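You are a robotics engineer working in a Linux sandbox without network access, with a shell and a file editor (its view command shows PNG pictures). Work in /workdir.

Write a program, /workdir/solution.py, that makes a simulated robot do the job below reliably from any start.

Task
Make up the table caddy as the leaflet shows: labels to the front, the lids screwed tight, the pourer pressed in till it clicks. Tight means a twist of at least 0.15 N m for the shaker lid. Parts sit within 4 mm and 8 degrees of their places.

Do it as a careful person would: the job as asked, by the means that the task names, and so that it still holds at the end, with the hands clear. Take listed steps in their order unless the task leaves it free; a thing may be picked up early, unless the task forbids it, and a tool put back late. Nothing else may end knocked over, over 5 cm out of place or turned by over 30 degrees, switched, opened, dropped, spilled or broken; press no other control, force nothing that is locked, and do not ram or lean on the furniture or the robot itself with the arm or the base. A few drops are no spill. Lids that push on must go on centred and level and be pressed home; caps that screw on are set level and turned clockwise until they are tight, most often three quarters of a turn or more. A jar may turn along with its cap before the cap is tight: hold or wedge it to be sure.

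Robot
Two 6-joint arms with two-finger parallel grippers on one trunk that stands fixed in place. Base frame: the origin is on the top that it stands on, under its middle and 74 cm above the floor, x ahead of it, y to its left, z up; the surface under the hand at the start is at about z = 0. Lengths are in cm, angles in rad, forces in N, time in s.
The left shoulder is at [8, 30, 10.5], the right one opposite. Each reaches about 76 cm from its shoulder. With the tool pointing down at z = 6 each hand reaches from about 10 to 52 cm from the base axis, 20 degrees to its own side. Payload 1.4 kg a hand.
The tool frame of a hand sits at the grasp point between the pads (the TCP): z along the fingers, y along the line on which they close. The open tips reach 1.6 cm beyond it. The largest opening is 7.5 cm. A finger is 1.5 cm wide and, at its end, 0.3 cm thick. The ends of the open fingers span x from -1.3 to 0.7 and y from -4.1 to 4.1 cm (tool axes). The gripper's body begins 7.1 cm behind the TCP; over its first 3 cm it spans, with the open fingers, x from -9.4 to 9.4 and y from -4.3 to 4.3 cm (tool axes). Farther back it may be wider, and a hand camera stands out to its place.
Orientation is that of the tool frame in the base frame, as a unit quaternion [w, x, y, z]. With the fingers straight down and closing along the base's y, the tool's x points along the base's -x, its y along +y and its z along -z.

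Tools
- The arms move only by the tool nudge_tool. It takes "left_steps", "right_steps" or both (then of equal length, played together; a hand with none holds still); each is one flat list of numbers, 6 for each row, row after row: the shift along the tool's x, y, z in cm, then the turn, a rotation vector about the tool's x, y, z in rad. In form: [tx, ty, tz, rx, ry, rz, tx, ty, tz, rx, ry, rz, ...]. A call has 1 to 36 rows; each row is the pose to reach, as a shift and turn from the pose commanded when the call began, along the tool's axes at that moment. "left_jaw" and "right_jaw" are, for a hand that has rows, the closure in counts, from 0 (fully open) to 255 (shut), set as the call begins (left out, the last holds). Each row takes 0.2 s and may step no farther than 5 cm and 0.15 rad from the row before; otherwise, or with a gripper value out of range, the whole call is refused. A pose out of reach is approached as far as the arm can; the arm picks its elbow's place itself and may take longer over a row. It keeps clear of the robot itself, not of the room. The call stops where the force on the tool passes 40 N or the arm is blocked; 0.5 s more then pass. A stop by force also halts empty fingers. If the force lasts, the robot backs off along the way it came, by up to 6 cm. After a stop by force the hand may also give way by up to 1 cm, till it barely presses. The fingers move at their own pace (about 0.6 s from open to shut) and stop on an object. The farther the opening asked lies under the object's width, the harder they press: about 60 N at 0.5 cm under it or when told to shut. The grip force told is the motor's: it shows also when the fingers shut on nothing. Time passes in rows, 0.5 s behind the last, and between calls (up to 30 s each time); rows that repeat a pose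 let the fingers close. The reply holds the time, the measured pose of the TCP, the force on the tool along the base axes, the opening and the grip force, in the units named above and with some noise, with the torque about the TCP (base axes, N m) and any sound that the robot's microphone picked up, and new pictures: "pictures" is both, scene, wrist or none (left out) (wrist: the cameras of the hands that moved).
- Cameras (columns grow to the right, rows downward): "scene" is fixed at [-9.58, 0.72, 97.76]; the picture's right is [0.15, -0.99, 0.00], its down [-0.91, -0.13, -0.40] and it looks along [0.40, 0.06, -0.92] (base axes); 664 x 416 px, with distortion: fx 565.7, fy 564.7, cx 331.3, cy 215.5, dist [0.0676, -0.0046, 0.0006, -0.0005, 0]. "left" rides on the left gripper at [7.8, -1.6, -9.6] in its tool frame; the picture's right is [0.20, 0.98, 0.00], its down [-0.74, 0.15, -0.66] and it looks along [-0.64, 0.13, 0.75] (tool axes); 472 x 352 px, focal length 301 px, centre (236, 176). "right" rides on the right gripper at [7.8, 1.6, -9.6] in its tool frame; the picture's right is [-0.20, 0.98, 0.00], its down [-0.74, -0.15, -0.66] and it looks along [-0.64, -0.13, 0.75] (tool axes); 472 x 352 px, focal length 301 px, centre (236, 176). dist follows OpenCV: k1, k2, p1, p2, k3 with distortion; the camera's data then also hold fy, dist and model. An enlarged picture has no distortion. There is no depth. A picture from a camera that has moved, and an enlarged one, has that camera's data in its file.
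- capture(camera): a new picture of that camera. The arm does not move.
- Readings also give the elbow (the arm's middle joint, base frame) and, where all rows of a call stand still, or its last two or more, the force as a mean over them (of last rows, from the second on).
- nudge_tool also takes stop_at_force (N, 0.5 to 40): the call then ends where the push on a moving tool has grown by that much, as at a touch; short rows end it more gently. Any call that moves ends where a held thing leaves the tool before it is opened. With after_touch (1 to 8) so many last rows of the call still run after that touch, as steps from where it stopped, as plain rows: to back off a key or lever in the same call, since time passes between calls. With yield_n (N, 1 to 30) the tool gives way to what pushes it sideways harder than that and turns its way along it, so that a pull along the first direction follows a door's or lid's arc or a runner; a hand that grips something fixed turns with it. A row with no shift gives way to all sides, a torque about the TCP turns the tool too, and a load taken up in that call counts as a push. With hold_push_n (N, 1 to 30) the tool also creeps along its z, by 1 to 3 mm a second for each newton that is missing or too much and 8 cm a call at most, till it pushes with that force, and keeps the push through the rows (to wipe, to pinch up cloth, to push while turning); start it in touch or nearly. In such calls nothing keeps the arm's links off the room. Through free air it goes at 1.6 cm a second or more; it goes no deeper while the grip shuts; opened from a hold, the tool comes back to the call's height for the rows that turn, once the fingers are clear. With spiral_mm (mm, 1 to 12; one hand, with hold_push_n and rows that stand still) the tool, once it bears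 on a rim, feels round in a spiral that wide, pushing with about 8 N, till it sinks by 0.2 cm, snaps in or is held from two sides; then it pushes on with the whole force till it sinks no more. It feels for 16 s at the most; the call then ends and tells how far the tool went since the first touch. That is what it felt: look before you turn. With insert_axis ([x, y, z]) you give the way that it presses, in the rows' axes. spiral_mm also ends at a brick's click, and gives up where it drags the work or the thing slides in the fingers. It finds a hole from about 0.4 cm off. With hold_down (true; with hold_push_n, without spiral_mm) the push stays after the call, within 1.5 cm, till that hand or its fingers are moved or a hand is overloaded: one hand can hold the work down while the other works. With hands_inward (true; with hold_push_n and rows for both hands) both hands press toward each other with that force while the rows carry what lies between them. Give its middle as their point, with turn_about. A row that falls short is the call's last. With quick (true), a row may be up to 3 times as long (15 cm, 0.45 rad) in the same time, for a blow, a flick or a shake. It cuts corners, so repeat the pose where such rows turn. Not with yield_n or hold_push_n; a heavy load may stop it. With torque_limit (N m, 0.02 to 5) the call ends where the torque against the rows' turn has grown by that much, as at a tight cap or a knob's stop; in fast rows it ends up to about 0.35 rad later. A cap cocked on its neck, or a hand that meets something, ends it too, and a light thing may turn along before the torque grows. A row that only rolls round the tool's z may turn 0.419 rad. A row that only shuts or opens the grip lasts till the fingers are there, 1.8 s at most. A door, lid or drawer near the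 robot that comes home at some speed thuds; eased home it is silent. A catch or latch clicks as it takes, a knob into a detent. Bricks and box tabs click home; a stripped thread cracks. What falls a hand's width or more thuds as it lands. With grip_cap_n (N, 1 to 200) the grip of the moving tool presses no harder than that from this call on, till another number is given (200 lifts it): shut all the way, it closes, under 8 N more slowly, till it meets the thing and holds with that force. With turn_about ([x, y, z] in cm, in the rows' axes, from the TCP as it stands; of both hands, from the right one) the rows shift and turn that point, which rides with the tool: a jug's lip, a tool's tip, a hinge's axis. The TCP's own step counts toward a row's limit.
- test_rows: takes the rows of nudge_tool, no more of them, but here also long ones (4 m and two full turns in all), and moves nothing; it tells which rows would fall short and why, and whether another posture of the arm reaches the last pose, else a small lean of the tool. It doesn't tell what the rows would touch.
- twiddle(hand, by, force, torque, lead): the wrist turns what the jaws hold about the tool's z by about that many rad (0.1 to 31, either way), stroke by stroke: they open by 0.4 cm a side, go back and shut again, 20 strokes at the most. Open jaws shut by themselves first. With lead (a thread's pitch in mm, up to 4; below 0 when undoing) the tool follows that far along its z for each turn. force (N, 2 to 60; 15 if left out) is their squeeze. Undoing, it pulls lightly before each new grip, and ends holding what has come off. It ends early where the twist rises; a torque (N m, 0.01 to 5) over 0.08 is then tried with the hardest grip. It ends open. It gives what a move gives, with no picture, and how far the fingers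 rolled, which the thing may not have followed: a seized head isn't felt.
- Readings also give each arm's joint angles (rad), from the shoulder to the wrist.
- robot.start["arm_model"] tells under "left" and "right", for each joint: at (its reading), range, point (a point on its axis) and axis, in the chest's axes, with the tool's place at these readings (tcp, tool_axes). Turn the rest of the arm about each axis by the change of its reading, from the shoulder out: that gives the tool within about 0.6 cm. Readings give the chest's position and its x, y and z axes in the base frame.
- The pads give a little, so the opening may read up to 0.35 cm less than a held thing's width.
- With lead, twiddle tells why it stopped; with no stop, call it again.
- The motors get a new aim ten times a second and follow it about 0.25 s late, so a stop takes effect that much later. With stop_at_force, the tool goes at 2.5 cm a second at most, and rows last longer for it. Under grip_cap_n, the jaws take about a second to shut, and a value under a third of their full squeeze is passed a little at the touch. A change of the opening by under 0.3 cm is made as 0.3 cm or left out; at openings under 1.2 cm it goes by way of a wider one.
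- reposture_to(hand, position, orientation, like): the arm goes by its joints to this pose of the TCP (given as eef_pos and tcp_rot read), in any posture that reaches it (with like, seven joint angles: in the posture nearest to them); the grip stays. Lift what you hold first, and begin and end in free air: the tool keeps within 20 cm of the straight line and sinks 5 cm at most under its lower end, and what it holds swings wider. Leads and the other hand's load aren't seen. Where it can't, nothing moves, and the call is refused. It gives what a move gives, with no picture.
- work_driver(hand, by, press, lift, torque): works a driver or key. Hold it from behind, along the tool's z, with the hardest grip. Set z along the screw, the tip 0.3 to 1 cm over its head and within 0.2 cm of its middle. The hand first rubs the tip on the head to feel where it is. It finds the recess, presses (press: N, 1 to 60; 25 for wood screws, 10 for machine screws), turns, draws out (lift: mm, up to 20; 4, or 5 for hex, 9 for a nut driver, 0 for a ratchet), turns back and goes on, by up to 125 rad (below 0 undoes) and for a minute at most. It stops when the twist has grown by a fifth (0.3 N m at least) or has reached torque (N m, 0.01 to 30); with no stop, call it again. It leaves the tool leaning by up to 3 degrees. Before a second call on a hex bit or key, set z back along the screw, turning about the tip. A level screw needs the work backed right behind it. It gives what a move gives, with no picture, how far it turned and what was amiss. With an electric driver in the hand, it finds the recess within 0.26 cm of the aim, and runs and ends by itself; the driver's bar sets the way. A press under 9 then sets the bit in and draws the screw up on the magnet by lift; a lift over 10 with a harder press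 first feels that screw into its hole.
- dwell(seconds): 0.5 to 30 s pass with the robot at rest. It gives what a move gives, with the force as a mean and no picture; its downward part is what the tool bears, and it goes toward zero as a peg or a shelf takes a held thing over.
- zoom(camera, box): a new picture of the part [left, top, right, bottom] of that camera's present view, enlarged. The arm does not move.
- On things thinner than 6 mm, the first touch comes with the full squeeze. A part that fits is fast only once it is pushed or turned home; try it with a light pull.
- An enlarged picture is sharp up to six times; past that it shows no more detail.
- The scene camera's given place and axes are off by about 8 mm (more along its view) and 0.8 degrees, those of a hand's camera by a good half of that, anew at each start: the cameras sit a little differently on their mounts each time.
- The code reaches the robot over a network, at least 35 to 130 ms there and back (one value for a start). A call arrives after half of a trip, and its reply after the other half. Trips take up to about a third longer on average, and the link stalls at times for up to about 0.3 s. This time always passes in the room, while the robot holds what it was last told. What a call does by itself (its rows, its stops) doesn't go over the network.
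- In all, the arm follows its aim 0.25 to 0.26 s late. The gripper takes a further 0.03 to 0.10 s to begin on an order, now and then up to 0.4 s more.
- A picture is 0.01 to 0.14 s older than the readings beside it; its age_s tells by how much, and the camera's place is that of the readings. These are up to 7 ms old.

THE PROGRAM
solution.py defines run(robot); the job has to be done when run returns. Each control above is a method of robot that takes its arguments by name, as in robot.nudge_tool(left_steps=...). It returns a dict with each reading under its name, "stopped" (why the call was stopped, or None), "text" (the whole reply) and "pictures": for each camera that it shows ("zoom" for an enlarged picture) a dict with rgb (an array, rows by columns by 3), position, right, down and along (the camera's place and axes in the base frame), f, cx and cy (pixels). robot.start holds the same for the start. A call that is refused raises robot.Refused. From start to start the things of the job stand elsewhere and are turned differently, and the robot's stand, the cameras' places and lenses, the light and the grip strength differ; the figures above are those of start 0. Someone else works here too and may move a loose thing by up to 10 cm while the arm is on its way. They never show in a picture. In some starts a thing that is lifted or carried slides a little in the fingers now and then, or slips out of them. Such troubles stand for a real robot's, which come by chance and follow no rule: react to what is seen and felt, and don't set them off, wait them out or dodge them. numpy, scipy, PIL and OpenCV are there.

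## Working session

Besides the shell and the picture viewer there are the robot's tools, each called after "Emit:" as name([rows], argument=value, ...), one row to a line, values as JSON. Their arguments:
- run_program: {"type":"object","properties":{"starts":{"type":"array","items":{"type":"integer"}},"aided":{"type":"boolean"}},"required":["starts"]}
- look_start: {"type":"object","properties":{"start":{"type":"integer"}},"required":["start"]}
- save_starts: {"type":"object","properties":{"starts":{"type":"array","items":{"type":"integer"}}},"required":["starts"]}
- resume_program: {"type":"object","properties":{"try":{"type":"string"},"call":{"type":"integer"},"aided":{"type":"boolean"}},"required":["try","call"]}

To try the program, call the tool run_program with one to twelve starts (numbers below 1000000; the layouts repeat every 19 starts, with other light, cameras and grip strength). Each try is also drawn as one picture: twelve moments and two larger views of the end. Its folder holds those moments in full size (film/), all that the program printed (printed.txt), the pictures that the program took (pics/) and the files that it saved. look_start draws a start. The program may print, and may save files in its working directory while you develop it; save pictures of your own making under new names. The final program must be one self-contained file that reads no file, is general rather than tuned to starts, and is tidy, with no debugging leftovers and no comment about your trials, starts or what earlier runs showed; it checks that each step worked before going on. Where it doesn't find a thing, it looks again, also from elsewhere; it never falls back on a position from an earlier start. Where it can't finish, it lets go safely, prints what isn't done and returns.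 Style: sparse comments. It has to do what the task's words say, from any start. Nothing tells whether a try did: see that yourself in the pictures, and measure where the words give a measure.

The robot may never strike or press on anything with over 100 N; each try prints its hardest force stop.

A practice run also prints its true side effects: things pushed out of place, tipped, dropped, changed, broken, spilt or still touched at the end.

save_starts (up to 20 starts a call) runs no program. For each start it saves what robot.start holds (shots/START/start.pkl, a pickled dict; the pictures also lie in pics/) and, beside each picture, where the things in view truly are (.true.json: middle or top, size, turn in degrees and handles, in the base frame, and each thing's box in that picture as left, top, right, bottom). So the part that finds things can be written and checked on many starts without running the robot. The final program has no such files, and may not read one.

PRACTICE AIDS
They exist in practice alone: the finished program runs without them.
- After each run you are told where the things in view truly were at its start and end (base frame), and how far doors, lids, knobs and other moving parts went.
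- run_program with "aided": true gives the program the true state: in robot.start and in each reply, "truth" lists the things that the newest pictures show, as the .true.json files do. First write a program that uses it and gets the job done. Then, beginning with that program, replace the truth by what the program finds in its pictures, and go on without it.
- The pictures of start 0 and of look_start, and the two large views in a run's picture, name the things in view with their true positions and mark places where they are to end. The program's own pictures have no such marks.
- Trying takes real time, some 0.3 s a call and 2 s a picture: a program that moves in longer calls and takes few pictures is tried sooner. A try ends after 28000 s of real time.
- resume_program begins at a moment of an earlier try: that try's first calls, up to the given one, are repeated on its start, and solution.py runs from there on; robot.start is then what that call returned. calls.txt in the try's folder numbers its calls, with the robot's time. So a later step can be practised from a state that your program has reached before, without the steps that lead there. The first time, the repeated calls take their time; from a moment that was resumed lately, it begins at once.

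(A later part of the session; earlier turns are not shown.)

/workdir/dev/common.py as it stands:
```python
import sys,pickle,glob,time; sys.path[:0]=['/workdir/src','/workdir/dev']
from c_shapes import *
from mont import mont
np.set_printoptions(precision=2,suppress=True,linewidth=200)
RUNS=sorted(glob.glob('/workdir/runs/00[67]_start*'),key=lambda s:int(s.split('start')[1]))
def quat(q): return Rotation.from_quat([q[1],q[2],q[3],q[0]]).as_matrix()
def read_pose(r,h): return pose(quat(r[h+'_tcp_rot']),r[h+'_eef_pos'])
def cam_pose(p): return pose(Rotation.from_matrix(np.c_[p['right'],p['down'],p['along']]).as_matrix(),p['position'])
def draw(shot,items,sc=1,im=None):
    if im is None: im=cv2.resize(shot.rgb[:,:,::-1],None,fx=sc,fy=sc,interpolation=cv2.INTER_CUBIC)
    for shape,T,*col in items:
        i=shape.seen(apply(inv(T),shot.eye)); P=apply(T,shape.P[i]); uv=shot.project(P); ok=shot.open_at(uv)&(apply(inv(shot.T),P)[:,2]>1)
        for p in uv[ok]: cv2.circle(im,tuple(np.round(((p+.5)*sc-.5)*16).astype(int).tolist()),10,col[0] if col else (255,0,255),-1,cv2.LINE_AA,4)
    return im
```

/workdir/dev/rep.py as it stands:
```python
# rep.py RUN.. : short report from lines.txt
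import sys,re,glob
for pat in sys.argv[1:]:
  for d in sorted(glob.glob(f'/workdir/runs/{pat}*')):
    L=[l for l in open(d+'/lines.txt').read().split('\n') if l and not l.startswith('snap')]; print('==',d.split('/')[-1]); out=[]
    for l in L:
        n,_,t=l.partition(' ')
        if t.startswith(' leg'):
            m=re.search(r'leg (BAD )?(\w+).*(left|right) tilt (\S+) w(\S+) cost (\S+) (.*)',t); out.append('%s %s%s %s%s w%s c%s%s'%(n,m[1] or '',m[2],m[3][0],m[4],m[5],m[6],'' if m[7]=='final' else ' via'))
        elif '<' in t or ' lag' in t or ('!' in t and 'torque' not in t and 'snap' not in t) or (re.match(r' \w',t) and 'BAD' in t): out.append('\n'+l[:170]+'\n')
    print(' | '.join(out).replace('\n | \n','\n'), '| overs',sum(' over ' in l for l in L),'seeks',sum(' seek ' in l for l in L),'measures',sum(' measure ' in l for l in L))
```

```bash
cd /workdir && cat src/g_sight.py src/i_plan.py
```

```text
from f_calib import *  # BUILD


# ---------------------------------------------------------------- finding things

SURE, LIKELY = 0.76, 0.6


def ramp(x, zero, one):
    return np.clip((x - zero) / (one - zero), 0, 1)


def raw_tones(shot):
    """Greenness (which warm or cool light leaves alone), warmth and brightness, as logarithms."""
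    L = np.log(shot.smooth + 4)
    return np.dstack([L @ np.float32([-0.6, 1, -0.4]), L[..., 0] - L[..., 2], L.mean(2)])


def usual_tone(shots):
    return np.median(np.concatenate([raw_tones(shot)[shot.covered == 0][::7] for shot in shots]), 0)


def pixels_per_cm(shot):
    return shot.f * max(-shot.T[2, 2], 0.5) / max(shot.eye[2] - 2, 8)


def cue(shot, name):
    """How much each pixel looks like the named thing, from 0 to 1."""
    if name not in shot.cache:
        green, warm, light = np.moveaxis(raw_tones(shot) - shot.arm.tint, 2, 0)
        bright = light - np.median(light[shot.covered == 0][::7])
        plain = ramp(np.abs(green), 0.06, 0.035) * ramp(warm, 0.02, -0.08)
        if name == "cheese":
            like = ramp(green, 0.03, 0.06) * ramp(green, 0.22, 0.17) * ramp(light, -1, -0.4)
            like *= ramp(warm - green, -0.05, 0.03) * ramp(warm, 0.85, 0.65)
        elif name == "chilli":
            like = ramp(green, -0.09, -0.17)
        elif name == "oregano":
            mirroring = ramp(warm - green, 0.32, 0.22) * ramp(light, -0.35, -0.6)
            like = ramp(green, 0.04, 0.1) * np.maximum(ramp(warm - green, 0.06, -0.02), mirroring)
        elif name == "oil":
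            like = ramp(green, 0.05, 0.15) * ramp(warm - 2 * green, 0, 0.15) * ramp(light, 0.1, -0.25)
        elif name == "lid":
            disc = cv2.getStructuringElement(cv2.MORPH_ELLIPSE, (2 * int(0.22 * pixels_per_cm(shot)) + 3,) * 2)
            dots = ramp(cv2.morphologyEx(bright, cv2.MORPH_BLACKHAT, disc), 0.05, 0.2) * plain
            like = ramp(cv2.GaussianBlur(dots, (0, 0), 0.3 * pixels_per_cm(shot)), 0.04, 0.2)
        elif name == "bright":
            like = ramp(bright, -0.3, 0.5)
        else:
            like = plain * ramp(bright, -0.25, -0.55)
        shot.cache[name] = like.astype(np.float16)
    return shot.cache[name]


def votes(name, shots, points, size):
    """How much the shots agree that a blob of the named look lies at each point."""
    total, count = np.zeros(len(points)), np.zeros(len(points))
    for shot in shots:
        open_, sigma = (shot.covered == 0).astype(np.float32), 0.5 * size * pixels_per_cm(shot)
        Q = apply(inv(shot.T), points)
        uv = shot.pixels(Q)
        inside = shot.open_at(uv) & (Q[:, 2] > 3)
        total += inside * shot.at(cv2.GaussianBlur(cue(shot, name) * open_, (0, 0), sigma), uv)
        count += inside * shot.at(cv2.GaussianBlur(open_, (0, 0), sigma), uv)
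    return total / (count + 0.7)


def colour_scores(name, kind, poses, shot):
    """For many poses at once: how much of the thing's coloured part shows its colour, and how much is in view."""
    M = inv(shot.T) @ poses
    Q, normals = apply(M, kind.skin[:, :3]), kind.skin[:, 3:] @ np.swapaxes(M[:, :3, :3], 1, 2)
    uv = shot.pixels(Q)
    area = np.maximum(-(unit(Q) * normals).sum(-1), 0) * shot.open_at(uv) * (Q[..., 2] > 3)
    return (area * shot.at(cue(shot, name), uv)).sum(1), area.sum(1)


def appraise(name, kind, poses, shots):
    """Evidence for each of many like poses, from colour and from rough edges."""
    edges = np.sum([edge_scores(kind.shape, poses, shot, max(1, round(0.2 * pixels_per_cm(shot))), 80)
                    for shot in shots], 0)
    colour = np.sum([colour_scores(name, kind, poses, shot) for shot in shots], 0)
    return 2 * edges[0] / (edges[1] + 20) + colour[0] / (colour[1] + 2)


def in_view(shots, p):
    return [shot for shot in shots if apply(inv(shot.T), p)[2] > 3 and shot.open_at(shot.project(p))]


def spread(thing, T, frame, *sigmas):
    """Information that holds a thing at T, given how far it may shift and turn along the axes of a frame."""
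    A = adjoint(inv(frame) @ T)
    return A.T @ stiffness(*sigmas) @ A + np.diag([0] * 5 + [1e5 * thing.kind.round])


def on_table(thing, T, slide, lift, tilt, turn):
    return spread(thing, T, shift(apply(T, thing.kind.heart)), slide, slide, lift, tilt, tilt, turn)


def coloured(thing, fit, shots):
    views = fit.views or [fit.T] * len(shots)
    score, amount = np.sum([colour_scores(thing.name, thing.kind, T[None], shot) for T, shot in zip(views, shots)], 0)[:, 0]
    fit.colour = score / (amount + 1)
    return fit


def merit(fit):
    return fit.score / (fit.amount + 15) + 0.25 * fit.colour


def track(thing, T, shot, prior):
    """The best fit near T to one close picture. It is tried from several sides, as glass shows each edge twice."""
    shape, scale = thing.kind.shape, shot.f / norm(shot.eye - apply(T, thing.kind.middle))
    draws = np.random.default_rng(0).normal(size=(1500, 6)) * np.linspace(0, 1.3, 1500)[:, None] ** 0.5
    poses = T @ twist(draws @ np.linalg.inv(np.linalg.cholesky(prior)))
    score, amount = edge_scores(shape, poses, shot, max(1, round(0.08 * scale)))
    marks = shot.project(apply(poses, shape.P[::len(shape.P) // 4])).reshape(len(poses), -1)
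    starts = poses[[0] + distinct(marks, score / (amount + 15), 0.4 * scale, 7)]
    widths = np.geomspace(max(0.14 * scale, 2), max(0.04 * scale, 1), 4)

    def worth(fit):
        away = untwist(inv(T) @ fit.T)
        return fit.score / (fit.amount + 15) - 0.004 * away @ prior @ away

    best = max((fit_edges(shape, start, [shot], prior, widths, anchor=T, owner=thing) for start in starts), key=worth)
    return fit_edges(shape, best.T, [shot], prior, widths[[2, 3, 3]], anchor=T, owner=thing)


def fuse(thing, T, shots, floors=()):
    """Joins the fits to several close pictures, each of whose cameras may be a little off."""
    fits = [track(thing, T, shot, on_table(thing, T, 0.4, 0.3, 0.06, 0.1)) for shot in shots]
    doubt = np.linalg.inv(on_table(thing, T, 0.2, 0.2, 0.01, 0.01))
    weights = [fit.support ** 2 * np.linalg.inv(np.linalg.inv(fit.info + np.eye(6)) + doubt) for fit in fits]
    pull = sum(weight @ untwist(inv(T) @ fit.T) for weight, fit in zip(weights, fits))
    T = T @ twist(np.linalg.solve(sum(weights) + 1e-3 * np.eye(6), pull))
    level = thing.kind.seated(T, floors) if floors else None
    score, amount = np.sum([(fit.score, fit.amount) for fit in fits], 0)
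    return coloured(thing, Fit(T if level is None else level, score, amount, views=[fit.T for fit in fits]), shots)


def refit(thing, T, shots, room):
    """Fits a loose thing to all the shots at once, and seats it level if it nearly is."""
    shape, widths = thing.kind.shape, (6, 4, 3, 2, 1.4, 1)
    fit = fit_edges(shape, T, shots, on_table(thing, T, 1, 0.25, 0.1, 0.3), widths, 0.12, owner=thing)
    T = thing.kind.seated(fit.T, room.floors(apply(fit.T, thing.kind.middle)))
    if T is not None:
        seated = fit_edges(shape, T, shots, on_table(thing, T, 1, 0.08, 0.001, 0.3), widths, 0.12, owner=thing)
        fit = seated if seated.support > fit.support - 0.03 else fit
    return coloured(thing, fit, shots)


def examine(thing, spot, shots, room):
    """The best fits among all the ways in which the thing may rest with its coloured part near a spot."""
    kind, steps, starts, scores = thing.kind, np.arange(-2, 3) * 0.6, [], []
    for R, lift in kind.rests:
        floors, low = room.floors(spot + R @ (kind.middle - kind.heart)), (kind.corners @ R[2]).min() - lift
        floors = floors[:1] if 0.1 < R[2, 2] < 0.99 else floors
        perch = spot[2] - kind.heart @ R[2] + low
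        offsets = grid(steps, steps, (perch + steps[1:4] if perch > POCKET_FLOOR + 1.2 else np.array(floors)) - low)
        poses = pose(R, offsets + (spot - R @ kind.heart) * (1, 1, 0))
        score = appraise(thing.name, kind, poses, shots)
        starts.append(poses[score.argmax()])
        scores.append(score.max())
    starts = np.array(starts)
    picked = set(np.argsort(scores)[-2:]) | set(distinct(starts[:, :3, 2], scores, 0.25, 5))
    return sorted((refit(thing, starts[i], shots, room) for i in picked), key=merit, reverse=True)


def neck_support(thing, fit, shots):
    """How clearly a jar's neck shows where the fit puts it: this tells the two ends of a lying jar apart."""
    fixed = stiffness(0.01, 0.01, 0.01, 0.001, 0.001, 0.001)
    necks = [fit_edges(thing.kind.neck, T, [shot], fixed, [max(1, 0.04 * shot.f / norm(shot.eye - T[:3, 3]))], owner=thing)
             for T, shot in zip(fit.views, shots)]
    return (3 + sum(neck.score for neck in necks)) / (10 + sum(neck.amount for neck in necks))


def make_out(thing, shots, room):
    """The best fit to close pictures of a thing that is about where it was thought to be."""
    kind, fits = thing.kind, examine(thing, thing.heart, shots, room)
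    starts = [fits[i].T for i in distinct(np.array([f.T[:3, 2] for f in fits]), [merit(f) for f in fits], 0.15, 2)]
    if abs(starts[0][2, 2]) < 0.3:
        heart = apply(starts[0], kind.heart)
        starts.append(shift(heart) @ spin(2, np.pi) @ shift(-heart) @ starts[0])
    fits = [fuse(thing, T, shots, room.floors(apply(T, kind.middle))) for T in starts + [thing.T]]
    return max(fits, key=lambda fit: merit(fit) + (0.4 * neck_support(thing, fit, shots) if thing.name in PRINT else 0))


def search(thing, shots, area, room):
    """Fits at the likeliest free places within an area (x0, y0, x1, y1), the best first."""
    kind, fits = thing.kind, []
    heights = np.unique([np.round((kind.heart - kind.corners) @ R[2] + lift + 0.4).max() for R, lift in kind.rests])
    points = grid(np.arange(area[0], area[2], 0.7), np.arange(area[1], area[3], 0.7), heights)
    above = apply(room["caddy"].T, grid(np.arange(-6, 6, 0.7), np.arange(-17, 17, 0.7), heights[-1] + np.arange(1, 14)))
    above = above[((above[:, :2] > area[:2]) & (above[:, :2] < area[2:])).all(1) & (room.gap(above, thing) < heights[-1] + 1)]
    points = np.r_[points, above]
    points = points[room.gap(points, thing) > 0.9]
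    vote = votes(thing.name, shots, points, kind.blob) - 0.6 * votes(thing.name, shots, points, 3.5 * kind.blob)
    for i in distinct(points, vote, 3.5, 4 if thing.name in PRINT else 10):
        nearest = sorted(in_view(shots, points[i]), key=lambda shot: norm(shot.eye - points[i]) / shot.f)
        if vote[i] > max(0.06, 0.4 * vote.max()) and nearest and all(merit(fit) < SURE for fit in fits):
            fit = examine(thing, points[i], nearest[:5], room)[0]
            if room.gap(apply(fit.T, kind.heart[None]), thing) > 0.5:
                fits.append(fit)
    return sorted(fits, key=merit, reverse=True)


def word_match(thing, T, shot):
    """How well the front of a jar at T shows its word; None if that side is not in good view."""
    width, height, ink = PRINT[thing.name]
    ys, zs = np.arange(1.9, -1.91, -0.05), thing.kind.label + np.arange(1.1, -1.11, -0.05)
    P = apply(T, grid(zs, ys, [-2.33])[:, ::-1])
    uv, way = shot.project(P), shot.eye - P.mean(0)
    plain = shot.open_at(uv[::9]) & shot.clear(P[::9], thing)
    if -unit(way) @ T[:3, 0] < 0.3 or shot.f / norm(way) < 12 or plain.mean() < 0.9:
        return None
    canvas = cv2.putText(np.zeros((120, 600), np.uint8), thing.name.upper(), (20, 90), cv2.FONT_HERSHEY_SIMPLEX, 2.5, 255, 9)
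    x, y, w, h = cv2.boundingRect(canvas)
    word = cv2.resize(np.float32(canvas[y:y + h, x:x + w]), (round(20 * width), round(20 * height)), interpolation=cv2.INTER_AREA)
    word = cv2.GaussianBlur(np.pad(word, ((4, 4), (1, 1))), (0, 0), 1.2)
    patch = ink * np.log(shot.sample(shot.smooth, uv.reshape(len(zs), len(ys), 2)).mean(2) + 10)
    patch, word = (cv2.GaussianBlur(a, (0, 0), 0.8) - cv2.GaussianBlur(a, (0, 0), 4) for a in (patch, word))
    return float(cv2.matchTemplate(patch, word, cv2.TM_CCOEFF_NORMED).max())


def read_sides(thing, views, shots):
    """For each side of a jar, the best match with its word; NaN for a side not yet seen."""
    marks = [[word_match(thing, T @ turn, shot) for T, shot in zip(views, shots)] for turn in thing.kind.symmetries]
    return np.array([max((mark for mark in side if mark is not None), default=np.nan) for side in marks])


def find_large(kind, shots, places, count):
    """Fits of a large thing that stands on the table at one of the places (x, y, turn)."""
    poses = pose(rot(2, places[:, 2]), places * (1, 1, 0))
    score, amount = np.sum([edge_scores(kind.shape, poses, shot, 4, 90) for shot in shots], 0)
    fits = [fit_edges(kind.shape, poses[i], shots, stiffness(2, 2, 0.03, 0.002, 0.002, 0.1), (6, 4, 3, 2, 1.4, 1), 0.1)
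            for i in distinct(places, score / (amount + 100), 3.0, count)]
    return sorted(fits, key=lambda fit: -fit.score / (fit.amount + 100))
from h_bench import *  # BUILD


# ---------------------------------------------------------------- choosing holds

DOWN = pose(np.diag([-1.0, 1.0, -1.0]))
SPARE, LIFT, REGRASP = 1.6, 3.8, 6.0


def raised(T, height):
    return shift(np.multiply.outer(height, UP)) @ T


def backed(T, distance):
    return T @ shift(-np.multiply.outer(distance, UP))


class Holds:
    """The ways to take a kind of thing: tool poses G in its frame, and for each the width, drawback and standoff.

    A family is (width, drawback, turns about the thing's axis, tilts from above, heights on the axis, depths short of it).
    """

    def __init__(self, kind, *families):
        rows = np.concatenate([grid([width], [drawback], *rest) for width, drawback, *rest in families])
        width, drawback, turn, tilt, height, depth = rows.T
        G = backed(pose(rot(2, np.radians(turn)) @ rot(1, np.radians(tilt)), np.outer(height, UP)) @ DOWN, depth)
        backs, gaps = np.arange(0, 8.1, 0.5), np.zeros((17, len(G)))
        solids = [Solid(raised(s.T, 50), s.half, s.corner) for s in kind.solids]
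        for w in np.unique(width):
            hand = hand_spheres(1, min(w + SPARE, FULL_OPENING))
            for i, back in enumerate(backs):
                gaps[i, width == w] = clearance(apply(raised(backed(G[width == w], back), 50), hand[:, :3]), hand[:, 3], solids)
        keep = (gaps.min(0) > 0.2) & (gaps[-1] > 1.3)
        self.G, self.width, self.tilt, self.usual = G[keep], width[keep], tilt[keep], drawback[keep] < 2
        self.drawback = (drawback + 0.6 * depth + np.minimum(np.abs(tilt), 45) / 45)[keep]
        self.standoff = np.maximum(backs[(gaps > 1.3).argmax(0)], 2.5)[keep]


def jar_holds(kind, heights):
    tilts = range(-120, 121, 15)
    return Holds(kind, (4.6, 0, range(0, 360, 90), tilts, heights, (0, 0.8)),
                 (5.9, 4, range(45, 360, 90), tilts, heights, (0, 0.8)))


ROUND = range(0, 360, 15)
HOLDS = {
    SHAKER: jar_holds(SHAKER, (3.2, 4.6)),
    CRUET: jar_holds(CRUET, (4.4, 6.0, 7.3)),
    LID: Holds(LID, (4.4, 0, ROUND, range(-180, 180, 15), [0.95], [1.13])),
    POURER: Holds(POURER, (2.5, 0, ROUND, range(-30, 31, 15), [2.1], [1.15]),
                  (2.5, 0, ROUND, [s * t for s in (-1, 1) for t in range(45, 106, 15)], [2.3], [1.1]),
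                  (0.66, 2, ROUND, (-105, -90, -75, -60, 60, 75, 90, 105), (4.4, 5.2), [1.0]),
                  (1.7, 2, ROUND, (-105, -90, -75, 75, 90, 105), [0.0], [1.1])),
    SIGN: Holds(SIGN, (0.48, 0, (90, 270), range(-105, 106, 15), (10.2, 11.7), [0]),
                (5.56, 1.9, (0, 180), range(-105, 106, 15), [11.5], (0, 1.45))),
}


def awkwardness(arm, thing, poses, lift, among=True):
    """For each pose of a thing and each hold on it, how hard it is for the arm to come and go; inf if it can't."""
    holds = HOLDS[thing.kind]
    tools = poses[:, None] @ holds.G
    cost = np.full(tools.shape[:2], np.inf)
    for width in np.unique(holds.width):
        opening = min(width + SPARE, FULL_OPENING)
        hand = hand_spheres(arm.sign, opening)[::2]
        p, g = np.nonzero(among & (holds.width == width) & (tools[..., 2, 2] < 0.2))
        above = (tools[p, g, 2, :3] @ hand[:, :3].T - hand[:, 3]).min(1, initial=9) + tools[p, g, 2, 3] > 0
        p, g = p[above], g[above]
        T, back = tools[p, g], holds.standoff[g]
        stages = np.stack([T, backed(T, back / 2), backed(T, back), raised(T, lift)])
        near = (arm.leeway(backward(inv(arm.base(arm.errors)) @ stages) - arm.errors[3:9]) > 0).all(0)
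        if near.any():
            Q, p, g = arm.solve(stages[:, near]), p[near], g[near]
            leeway = arm.leeway(Q).min(0)
            gap = arm.gaps(np.nan_to_num(Q).reshape(-1, 6), opening, (thing,), alone=True).reshape(4, -1).min(0)
            hard = 3 * ramp(leeway, 0.25, 0.02) ** 2 + 3 * ramp(gap, 1.3, 0.1) ** 2 + holds.drawback[g]
            cost[p, g] = np.where((leeway > 0.02) & (gap > 0.12), hard, np.inf)
    return cost


def on_floor(kind, T, floor):
    return raised(T, floor - apply(T, kind.corners)[..., 2].min(-1))


def resting_places(thing, room):
    """Poses on the free table where a thing may be set down: the usual way up, or lying as it is."""
    kind, y = thing.kind, room["caddy"].T[1, 3]
    solids = room.solids((thing,))
    spots = grid(np.arange(15, 34), y + np.arange(-22, 23), [0.4])
    gap = np.min([s.distance(apply(inv(s.T), spots)) for s in solids], 0)
    spots = spots[distinct(spots, np.minimum(gap, 8) + 0.01 * spots[:, 0], 5, 6)] * (1, 1, 0)
    ways = [next(R for R, lift in kind.rests if not lift)]
    level = kind.seated(on_floor(kind, thing.T, 0), [0])
    if level is not None and abs(level[2, 2]) < 0.1 and kind is not SIGN:
        on_edge = kind.sides == 4 and np.abs(level[2, :2]).min() > 0.5
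        ways += list(level[:3, :3] @ rot(2, np.radians([0, -45, 45] if on_edge else [0])))
    R = (rot(2, np.radians(np.arange(0, 360, 20)))[:, None] @ ways).reshape(-1, 3, 3)
    poses = on_floor(kind, pose(R, spots[:, None] - R @ kind.middle).reshape(-1, 4, 4), 0)
    spheres = thing.spheres()
    P = apply(poses, spheres[:, :3])
    return poses[np.min([s.distance(apply(inv(s.T), P)).min(1) for s in solids], 0) > 1.5]


@dataclass
class Goal:
    """Where a thing is to end, how high above that it is brought, and what each hold costs an arm there besides."""
    T: np.ndarray
    hover: float
    extra: object = lambda arm: 0.0


@dataclass
class Leg:
    """One carry: the thing, as the jaws will hold it, is taken from start to end."""
    arm: Arm
    hold: int
    start: np.ndarray
    end: np.ndarray
    final: bool
    cost: float


def plan(arms, thing, goal, whim):
    """The first leg of the easiest way to a goal; without one, to an upright stand. whim shuffles the choice."""
    kind, holds = thing.kind, HOLDS[thing.kind]
    rolls = np.radians([0, -12, 12, -24, 24] if kind.sides == 4 and abs(thing.T[2, 2]) < 0.3 else [0])
    starts = on_floor(kind, thing.T @ spin(2, rolls), thing.corners[:, 2].min())
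    take = np.array([awkwardness(arm, thing, starts, LIFT) + 12 * np.abs(rolls)[:, None] for arm in arms])
    take += whim * arms[0].random.random(take.shape)
    finals, finish = np.zeros((0, 4, 4)), np.zeros((2, 0, len(holds.G)))
    if goal:
        finals = goal.T @ kind.symmetries[:1 if thing.faced else None:15 if kind.round else 1]
        finish = np.array([awkwardness(arm, thing, finals, goal.hover) + goal.extra(arm) for arm in arms])
    ends, put, direct = finals, finish, finish.min(1, initial=np.inf)
    total = take.min(1) + direct
    for among in (holds.usual | np.isfinite(take).any((0, 1)), True):
        if total.min() < (np.inf if among is True else take.min() + min(direct.min(), 99) + REGRASP):
            break
        places = resting_places(thing, arms[0].room)
        rest = np.array([awkwardness(arm, thing, places, LIFT, among) for arm in arms])
        to_go = np.where((places[:, 2, 2] > 0.9) & (goal is None), 0, np.inf)
        for _ in range(3):
            onward = np.minimum(direct, (rest + to_go[:, None] + REGRASP).min(1, initial=np.inf))
            to_go = np.minimum(to_go, (rest + onward[:, None]).min((0, 2)))
        ends, put = np.r_[finals, places], np.concatenate([finish, rest + to_go[:, None] + REGRASP], 1)
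        total = take.min(1) + put.min(1, initial=np.inf)
    if np.isinf(total.min()):
        raise Trouble(f"no arm can bring the {thing.name} to its place")
    a, g = np.unravel_index(total.argmin(), total.shape)
    end = put[a, :, g].argmin()
    return Leg(arms[a], g, starts[take[a, :, g].argmin()], ends[end], end < len(finals), total.min())
```

```bash
cd /workdir && awk '$1>=735 && $1<=841' runs/029_start33/lines.txt | cut -c1-200 | grep -v " lower " | head -70; python dev/rep.py 029
```

```text
736    over F [1.2, -1.0, 0.8] Mz 0.01 op 5.5 err [-0.14  0.04 -0.08] 0.2
746    over F [-0.2, -0.7, -0.2] Mz 0.04 op 5.5 err [-0.02 -0.03 -0.05] 0.2
756    over F [-0.1, -0.4, -0.1] Mz -0.01 op 5.5 err [ 0.    0.03 -0.26] 0.5
763    over F [-0.5, 0.3, -1.3] Mz 0.0 op 5.5 err [-0.02  0.01 -0.03] 0.0
774    over F [-0.3, 0.8, -1.6] Mz 0.02 op 5.5 err [ 0.13  0.06 -0.04] 0.4
784    over F [-1.6, 0.1, -0.5] Mz -0.01 op 5.5 err [ 0.01 -0.09 -0.04] 0.5
794    over F [-0.3, -0.5, 0.3] Mz 0.05 op 5.5 err [-0.04 -0.01  0.01] 0.4
811    over F [-1.2, 0.9, -1.2] Mz -0.03 op 5.5 err [ 0.03 -0.06 -0.01] 0.2
820    over F [-0.1, -0.8, -0.4] Mz -0.05 op 5.5 err [ 0.02 -0.04  0.03] 0.1
830    over F [0.1, 1.2, -0.3] Mz -0.02 op 5.5 err [ 0.17 -0.04  0.2 ] 0.2
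840    over F [-1.5, 0.8, -0.8] Mz 0.02 op 5.5 err [-0.03  0.03 -0.02] 0.2
== 029_start33
90 cheese l-15 w4.6 c9.0 via | 121 cheese l-15 w4.6 c1.3 | 163 chilli l-30 w4.6 c8.4 via | 189 chilli l-15 w4.6 c1.1 | 229 oregano l-30 w4.6 c8.4 via | 259 oregano l-15 w4.6 c1.1 | 
262   grasp:1748 < fetch:1925 < pocket:1958 < persist:2142
 | 281 oregano l-15 w4.6 c1.1 | 
319   pocket:1966 < persist:2142
 | 329 oregano l-15 w4.6 c2.0 | 367 lid l0 w4.4 c4.8 | 
434  capped 12.8 lid d[-0.19  0.03 -0.15] t1/0 y0 BAD cheese d[ 0.29 -0.32  0.  ] t0/0 y-1 faced [-0.05  0.1   6.4 ]
 | 439 lid l-15 w4.4 c5.4 | 
517  capped 12.8 lid d[-0.06  0.03 -0.12] t1/0 y0 BAD chilli d[ 0.37 -0.49  0.  ] t0/0 y-1 faced [-0.14  0.34  6.88]
 | 521 lid l-15 w4.4 c5.9 | 596 oil r-30 w4.6 c2.5 | 641 pourer r-30 w2.5 c3.8 | 693 sign l-45 w5.6 c5.8 | 
883   post:2082 < persist:2142
 | 892 BAD sign l-30 w5.6 c5.8 | overs 21 seeks 10 measures 49
== 029_start37
71 cheese l-15 w4.6 c1.1 | 109 chilli l-15 w4.6 c1.1 | 152 oregano l-30 w4.6 c8.6 via | 
179   ! left hand out of reach, approached as far as the arm can: row 20 (row 20: the arm would meet the robot's body; short by 0.2 cm and 0.14 rad)
179   travel:938 < take_stance:1055 < close_up:1507 < measure:1515 < inspect:1529
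 | 188 oregano l-15 w4.6 c1.4 | 228 lid l0 w4.4 c3.1 | 307 lid l-15 w4.4 c4.6 | 
310  lag [ 0.02 -0.01 -0.01  0.01 -0.01  0.  ] 0.9121168594176623 0.025485831599278936
 | 383 lid l-15 w4.4 c5.2 | 462 oil r-105 w4.6 c22.4 via | 496 oil l45 w4.6 c8.8 via | 521 oil r-15 w4.6 c1.2 | 565 pourer r-90 w1.7 c24.8 via | 594 pourer l-90 w2.5 c8.9 | 676 sign l-45 w0.5 c2.1 | overs 7 seeks 9 measures 35
== 029_start38
81 cheese l0 w4.6 c1.8 | 124 chilli l0 w4.6 c1.7 | 166 oregano r-15 w4.6 c3.1 | 207 lid l0 w4.4 c3.5 | 289 lid r-15 w4.4 c6.8 | 384 lid l-15 w4.4 c5.5 | 470 oil r0 w4.6 c2.6 | 510 pourer r-15 w2.5 c2.9 | 553 sign r-30 w5.6 c5.1 | overs 6 seeks 9 measures 32
== 029_start42
71 cheese l0 w4.6 c2.9 | 
82   ! stopped in row 6 (left hand): the held thing left the tool; the commanded pose is now the measured one
82   travel:938 < poise:1802 < pocket:1959 < persist:2142
 | 98 cheese l0 w4.6 c3.0 | 131 chilli l0 w4.6 c1.4 | 177 oregano r0 w4.6 c8.3 via | 209 oregano r-30 w4.6 c1.8 | 255 lid l0 w4.4 c3.7 | 327 lid l0 w4.4 c3.8 | 403 lid l-15 w4.4 c5.6 | 490 oil l-30 w4.6 c1.8 | 542 pourer r-15 w2.5 c2.9 | 590 sign l-45 w0.5 c2.2 | overs 7 seeks 10 measures 31
```

```bash
cd /workdir && awk '$1>=686 && $1<=841' runs/029_start33/lines.txt | cut -c1-200 | head -120; grep -c . runs/029_start33/lines.txt; cat dev/ov.py
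```

```text
686    gauge 0.75 #115 pourer d[ 0.16 -0.01 -0.19] t1/0 y0
688    gauge 0.80 #116 pourer d[ 0.19  0.   -0.19] t1/0 y0
688  plugged pourer d[ 0.19  0.   -0.19] t1/0 y0 oil d[-0.04 -0.18  0.  ] t0/0 y-1 faced [-0.01  0.   11.06]
691    measure sign 1 0.88 0.87 70 0.63 #117 sign d[ 0.21 -0.15 -0.02] t0/0 y-0 faced
693    measure sign 2 0.95 0.86 155 0.67 #118 sign d[ 0.17 -0.16 -0.02] t0/0 y0 faced
693  leg sign d[ 0.17 -0.16 -0.02] t0/0 y0 faced left tilt -45 w5.6 cost 5.8 final
697    pregrasp 0.89 0.66 65 [ 0.09  0.05 -0.14] #119 sign d[ 0.25 -0.09 -0.16] t0/0 y1 faced
702    shut F [-0.4, 1.1, 0.5] Mz 0.0 op 5.5 err [-0.02 -0.06 -0.04] 0.4
704    hold 0.70 0.14 47 [ 0.02 -0.03  0.04 -0.04  2.51  0.14] #120 sign d[ 0.16 -0.12 -0.25] t2/0 y0 faced
706    hold 0.71 0.11 47 [-0.03 -0.01  0.03 -0.02  0.42  0.05] #121 sign d[-0.   -0.   -0.35] t1/2 y0 faced
706    caddy 0.00 0 [0. 0. 0. 0. 0. 0.] #122 BAD caddy d[ 0.2  -0.47 -0.2 ] t0/0 y-0
706    poise F [1.8, -1.7, 0.6] Mz 0.04 op 5.5 err [-0.   -0.23 -0.32] 0.9
710    hold 0.72 0.14 48 [-0.  -0.  -0.   0.   0.2  0. ] #123 sign d[-0.   -0.03 -0.28] t0/3 y1 faced
710    caddy 0.00 0 [0. 0. 0. 0. 0. 0.] #124 BAD caddy d[ 0.2  -0.47 -0.2 ] t0/0 y-0
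710    poise F [-1.6, 0.6, -0.8] Mz 0.01 op 5.5 err [0.03 0.06 0.01] 0.1
713    caddy 0.75 122 [-0.05  0.09  0.01 -0.01  0.53  0.6 ] #125 BAD caddy d[ 0.17 -0.38 -0.19] t1/0 y0
713    side -0.4 0.37 48 [ 0.35 -0.03 -0.02] F [-1.6, 0.6, -0.8] Mz 0.01 op 5.5 #126 BAD sign d[ 0.3  -0.07 -0.4 ] t0/3 y0 faced
719    over F [0.0, 0.0, -0.3] Mz -0.02 op 5.5 err [ 0.   -0.03 -0.02] 0.1
720    lower F [0.3, -1.1, 1.0] Mz 0.0 op 5.5 err [-0.05  0.03  0.11] 0.2
721    lower F [0.6, -0.3, 2.7] Mz 0.01 op 5.5 err [ 0.17 -0.07  0.48] 1.2
726    over F [1.2, -0.4, 0.3] Mz 0.01 op 5.5 err [-0.01 -0.01  0.03] 0.3
727    lower F [0.9, -0.9, 0.2] Mz 0.01 op 5.5 err [-0.07  0.04 -0.03] 0.2
728    lower F [0.6, 0.0, 1.3] Mz -0.01 op 5.5 err [ 0.1  -0.03  0.32] 0.4
729    lower F [0.0, 0.2, 3.0] Mz -0.02 op 5.5 err [ 0.21 -0.06  0.67] 1.3
736    over F [1.2, -1.0, 0.8] Mz 0.01 op 5.5 err [-0.14  0.04 -0.08] 0.2
737    lower F [-2.1, 0.5, -1.7] Mz 0.03 op 5.5 err [-0.03 -0.07  0.16] 0.2
738    lower F [-0.2, 0.1, 1.5] Mz -0.06 op 5.5 err [ 0.26 -0.05  0.44] 1.0
739    lower F [-0.3, -0.2, 2.2] Mz 0.02 op 5.5 err [ 0.38 -0.06  0.77] 1.6
746    over F [-0.2, -0.7, -0.2] Mz 0.04 op 5.5 err [-0.02 -0.03 -0.05] 0.2
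747    lower F [0.7, -0.9, 0.8] Mz 0.0 op 5.5 err [ 0.1  -0.03  0.14] 0.2
748    lower F [0.4, 0.7, 1.9] Mz -0.04 op 5.5 err [ 0.23 -0.04  0.38] 0.8
749    lower F [0.2, -0.6, 5.0] Mz -0.02 op 5.5 err [ 0.22 -0.02  0.73] 1.3
756    over F [-0.1, -0.4, -0.1] Mz -0.01 op 5.5 err [ 0.    0.03 -0.26] 0.5
757    lower F [2.4, -2.2, 2.0] Mz 0.05 op 5.5 err [ 0.06 -0.13  0.53] 0.8
763    over F [-0.5, 0.3, -1.3] Mz 0.0 op 5.5 err [-0.02  0.01 -0.03] 0.0
764    lower F [-0.4, 1.0, -1.2] Mz -0.01 op 5.5 err [ 0.13 -0.1   0.32] 0.5
765    lower F [1.5, -1.5, 0.9] Mz -0.03 op 5.5 err [-0.01 -0.06  0.15] 0.1
766    lower F [0.5, 0.2, 1.5] Mz -0.01 op 5.5 err [ 0.31 -0.07  0.41] 1.0
767    lower F [-0.1, -0.7, 3.4] Mz 0.04 op 5.5 err [0.3  0.01 0.73] 1.7
774    over F [-0.3, 0.8, -1.6] Mz 0.02 op 5.5 err [ 0.13  0.06 -0.04] 0.4
775    lower F [0.1, 0.6, 0.9] Mz -0.01 op 5.5 err [ 0.05 -0.08  0.13] 0.1
776    lower F [-0.8, 0.1, -0.1] Mz 0.02 op 5.5 err [ 0.22 -0.09  0.4 ] 1.0
777    lower F [0.0, 0.3, 4.1] Mz -0.01 op 5.5 err [ 0.27 -0.14  0.79] 1.1
784    over F [-1.6, 0.1, -0.5] Mz -0.01 op 5.5 err [ 0.01 -0.09 -0.04] 0.5
785    lower F [1.4, -0.7, 0.6] Mz -0.02 op 5.5 err [ 0.19 -0.13  0.42] 0.7
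786    lower F [-0.8, 1.0, -0.6] Mz -0.04 op 5.5 err [0.03 0.   0.36] 0.5
787    lower F [-0.1, -1.1, 2.2] Mz 0.06 op 5.5 err [ 0.32 -0.06  0.73] 1.3
794    over F [-0.3, -0.5, 0.3] Mz 0.05 op 5.5 err [-0.04 -0.01  0.01] 0.4
795    lower F [0.5, -0.4, 0.5] Mz 0.0 op 5.5 err [0.   0.   0.17] 0.1
796    lower F [0.5, -0.5, 0.6] Mz -0.04 op 5.5 err [0.17 0.02 0.31] 0.6
797    lower F [1.8, -0.8, 0.4] Mz -0.04 op 5.5 err [ 0.41 -0.08  0.31] 1.5
798    lower F [0.8, -1.2, 0.4] Mz -0.02 op 5.5 err [ 0.4  -0.08  0.54] 1.4
799    lower F [1.7, -0.4, 1.8] Mz 0.04 op 5.5 err [ 0.44 -0.17  0.35] 1.3
800    lower F [2.4, -0.9, 1.3] Mz 0.06 op 5.5 err [ 0.45 -0.18  0.32] 1.2
801    lower F [0.5, 0.8, 0.3] Mz 0.0 op 5.5 err [ 0.45 -0.26  0.2 ] 1.4
802    lower F [3.2, -0.2, 0.3] Mz 0.01 op 5.5 err [ 0.46 -0.18  0.37] 1.5
803    lower F [2.7, 0.0, 0.8] Mz 0.02 op 5.5 err [ 0.45 -0.18  0.4 ] 1.7
804    lower F [1.9, -0.9, 0.5] Mz 0.02 op 5.5 err [ 0.47 -0.19  0.69] 1.8
811    over F [-1.2, 0.9, -1.2] Mz -0.03 op 5.5 err [ 0.03 -0.06 -0.01] 0.2
812    lower F [1.4, -0.9, 1.7] Mz -0.01 op 5.5 err [ 0.24 -0.11  0.38] 0.6
813    lower F [1.8, -0.1, 3.8] Mz -0.01 op 5.5 err [ 0.19 -0.1   0.73] 1.5
820    over F [-0.1, -0.8, -0.4] Mz -0.05 op 5.5 err [ 0.02 -0.04  0.03] 0.1
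821    lower F [0.9, -1.5, 1.3] Mz 0.0 op 5.5 err [-0.07  0.03  0.13] 0.1
822    lower F [-0.2, 0.3, 1.1] Mz -0.05 op 5.5 err [0.12 0.   0.3 ] 0.6
823    lower F [0.2, -0.7, 3.9] Mz 0.02 op 5.5 err [ 0.43 -0.1   0.66] 1.5
830    over F [0.1, 1.2, -0.3] Mz -0.02 op 5.5 err [ 0.17 -0.04  0.2 ] 0.2
831    lower F [0.4, 0.4, 0.5] Mz 0.03 op 5.5 err [ 0.01  0.04 -0.15] 0.2
832    lower F [1.1, 0.5, 0.4] Mz 0.0 op 5.5 err [-0.02 -0.04  0.16] 0.2
833    lower F [3.4, -0.1, 1.5] Mz 0.06 op 5.5 err [ 0.22 -0.03  0.51] 1.6
840    over F [-1.5, 0.8, -0.8] Mz 0.02 op 5.5 err [-0.03  0.03 -0.02] 0.2
841    lower F [-0.3, -0.2, -0.7] Mz -0.01 op 5.5 err [0.06 0.01 0.18] 0.1
482
# ov.py RUN scale cols idx.. : overlays of said shots
from common import *
from h_bench import *
KINDS=dict(PARTS,caddy=CADDY,leaflet=LEAFLET,board=BOARD,cup=CUP,rest=REST)
S=pickle.load(open(f'runs/{sys.argv[1]}/shots.pkl','rb')); ims=[]
for k in sys.argv[4:]:
    n,tag,d,fits,_=S[int(k.rstrip('r'))]; s=Shot(d,d['T']); s.covered=d['covered']
    im=draw(s,[] if k.endswith('r') else [(KINDS[n].shape,T) for n,T in fits],float(sys.argv[2])); cv2.putText(im,k+' '+tag[:20],(5,20),0,.6,(255,0,0),2); ims.append(im)
cv2.imwrite('v/a.png',mont(ims,int(sys.argv[3]),1))
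```

```bash
cd /workdir && export OMP_NUM_THREADS=1 && python dev/ov.py 029_start33 1.2 2 126 123 48 60
```

```text
(no output)
```

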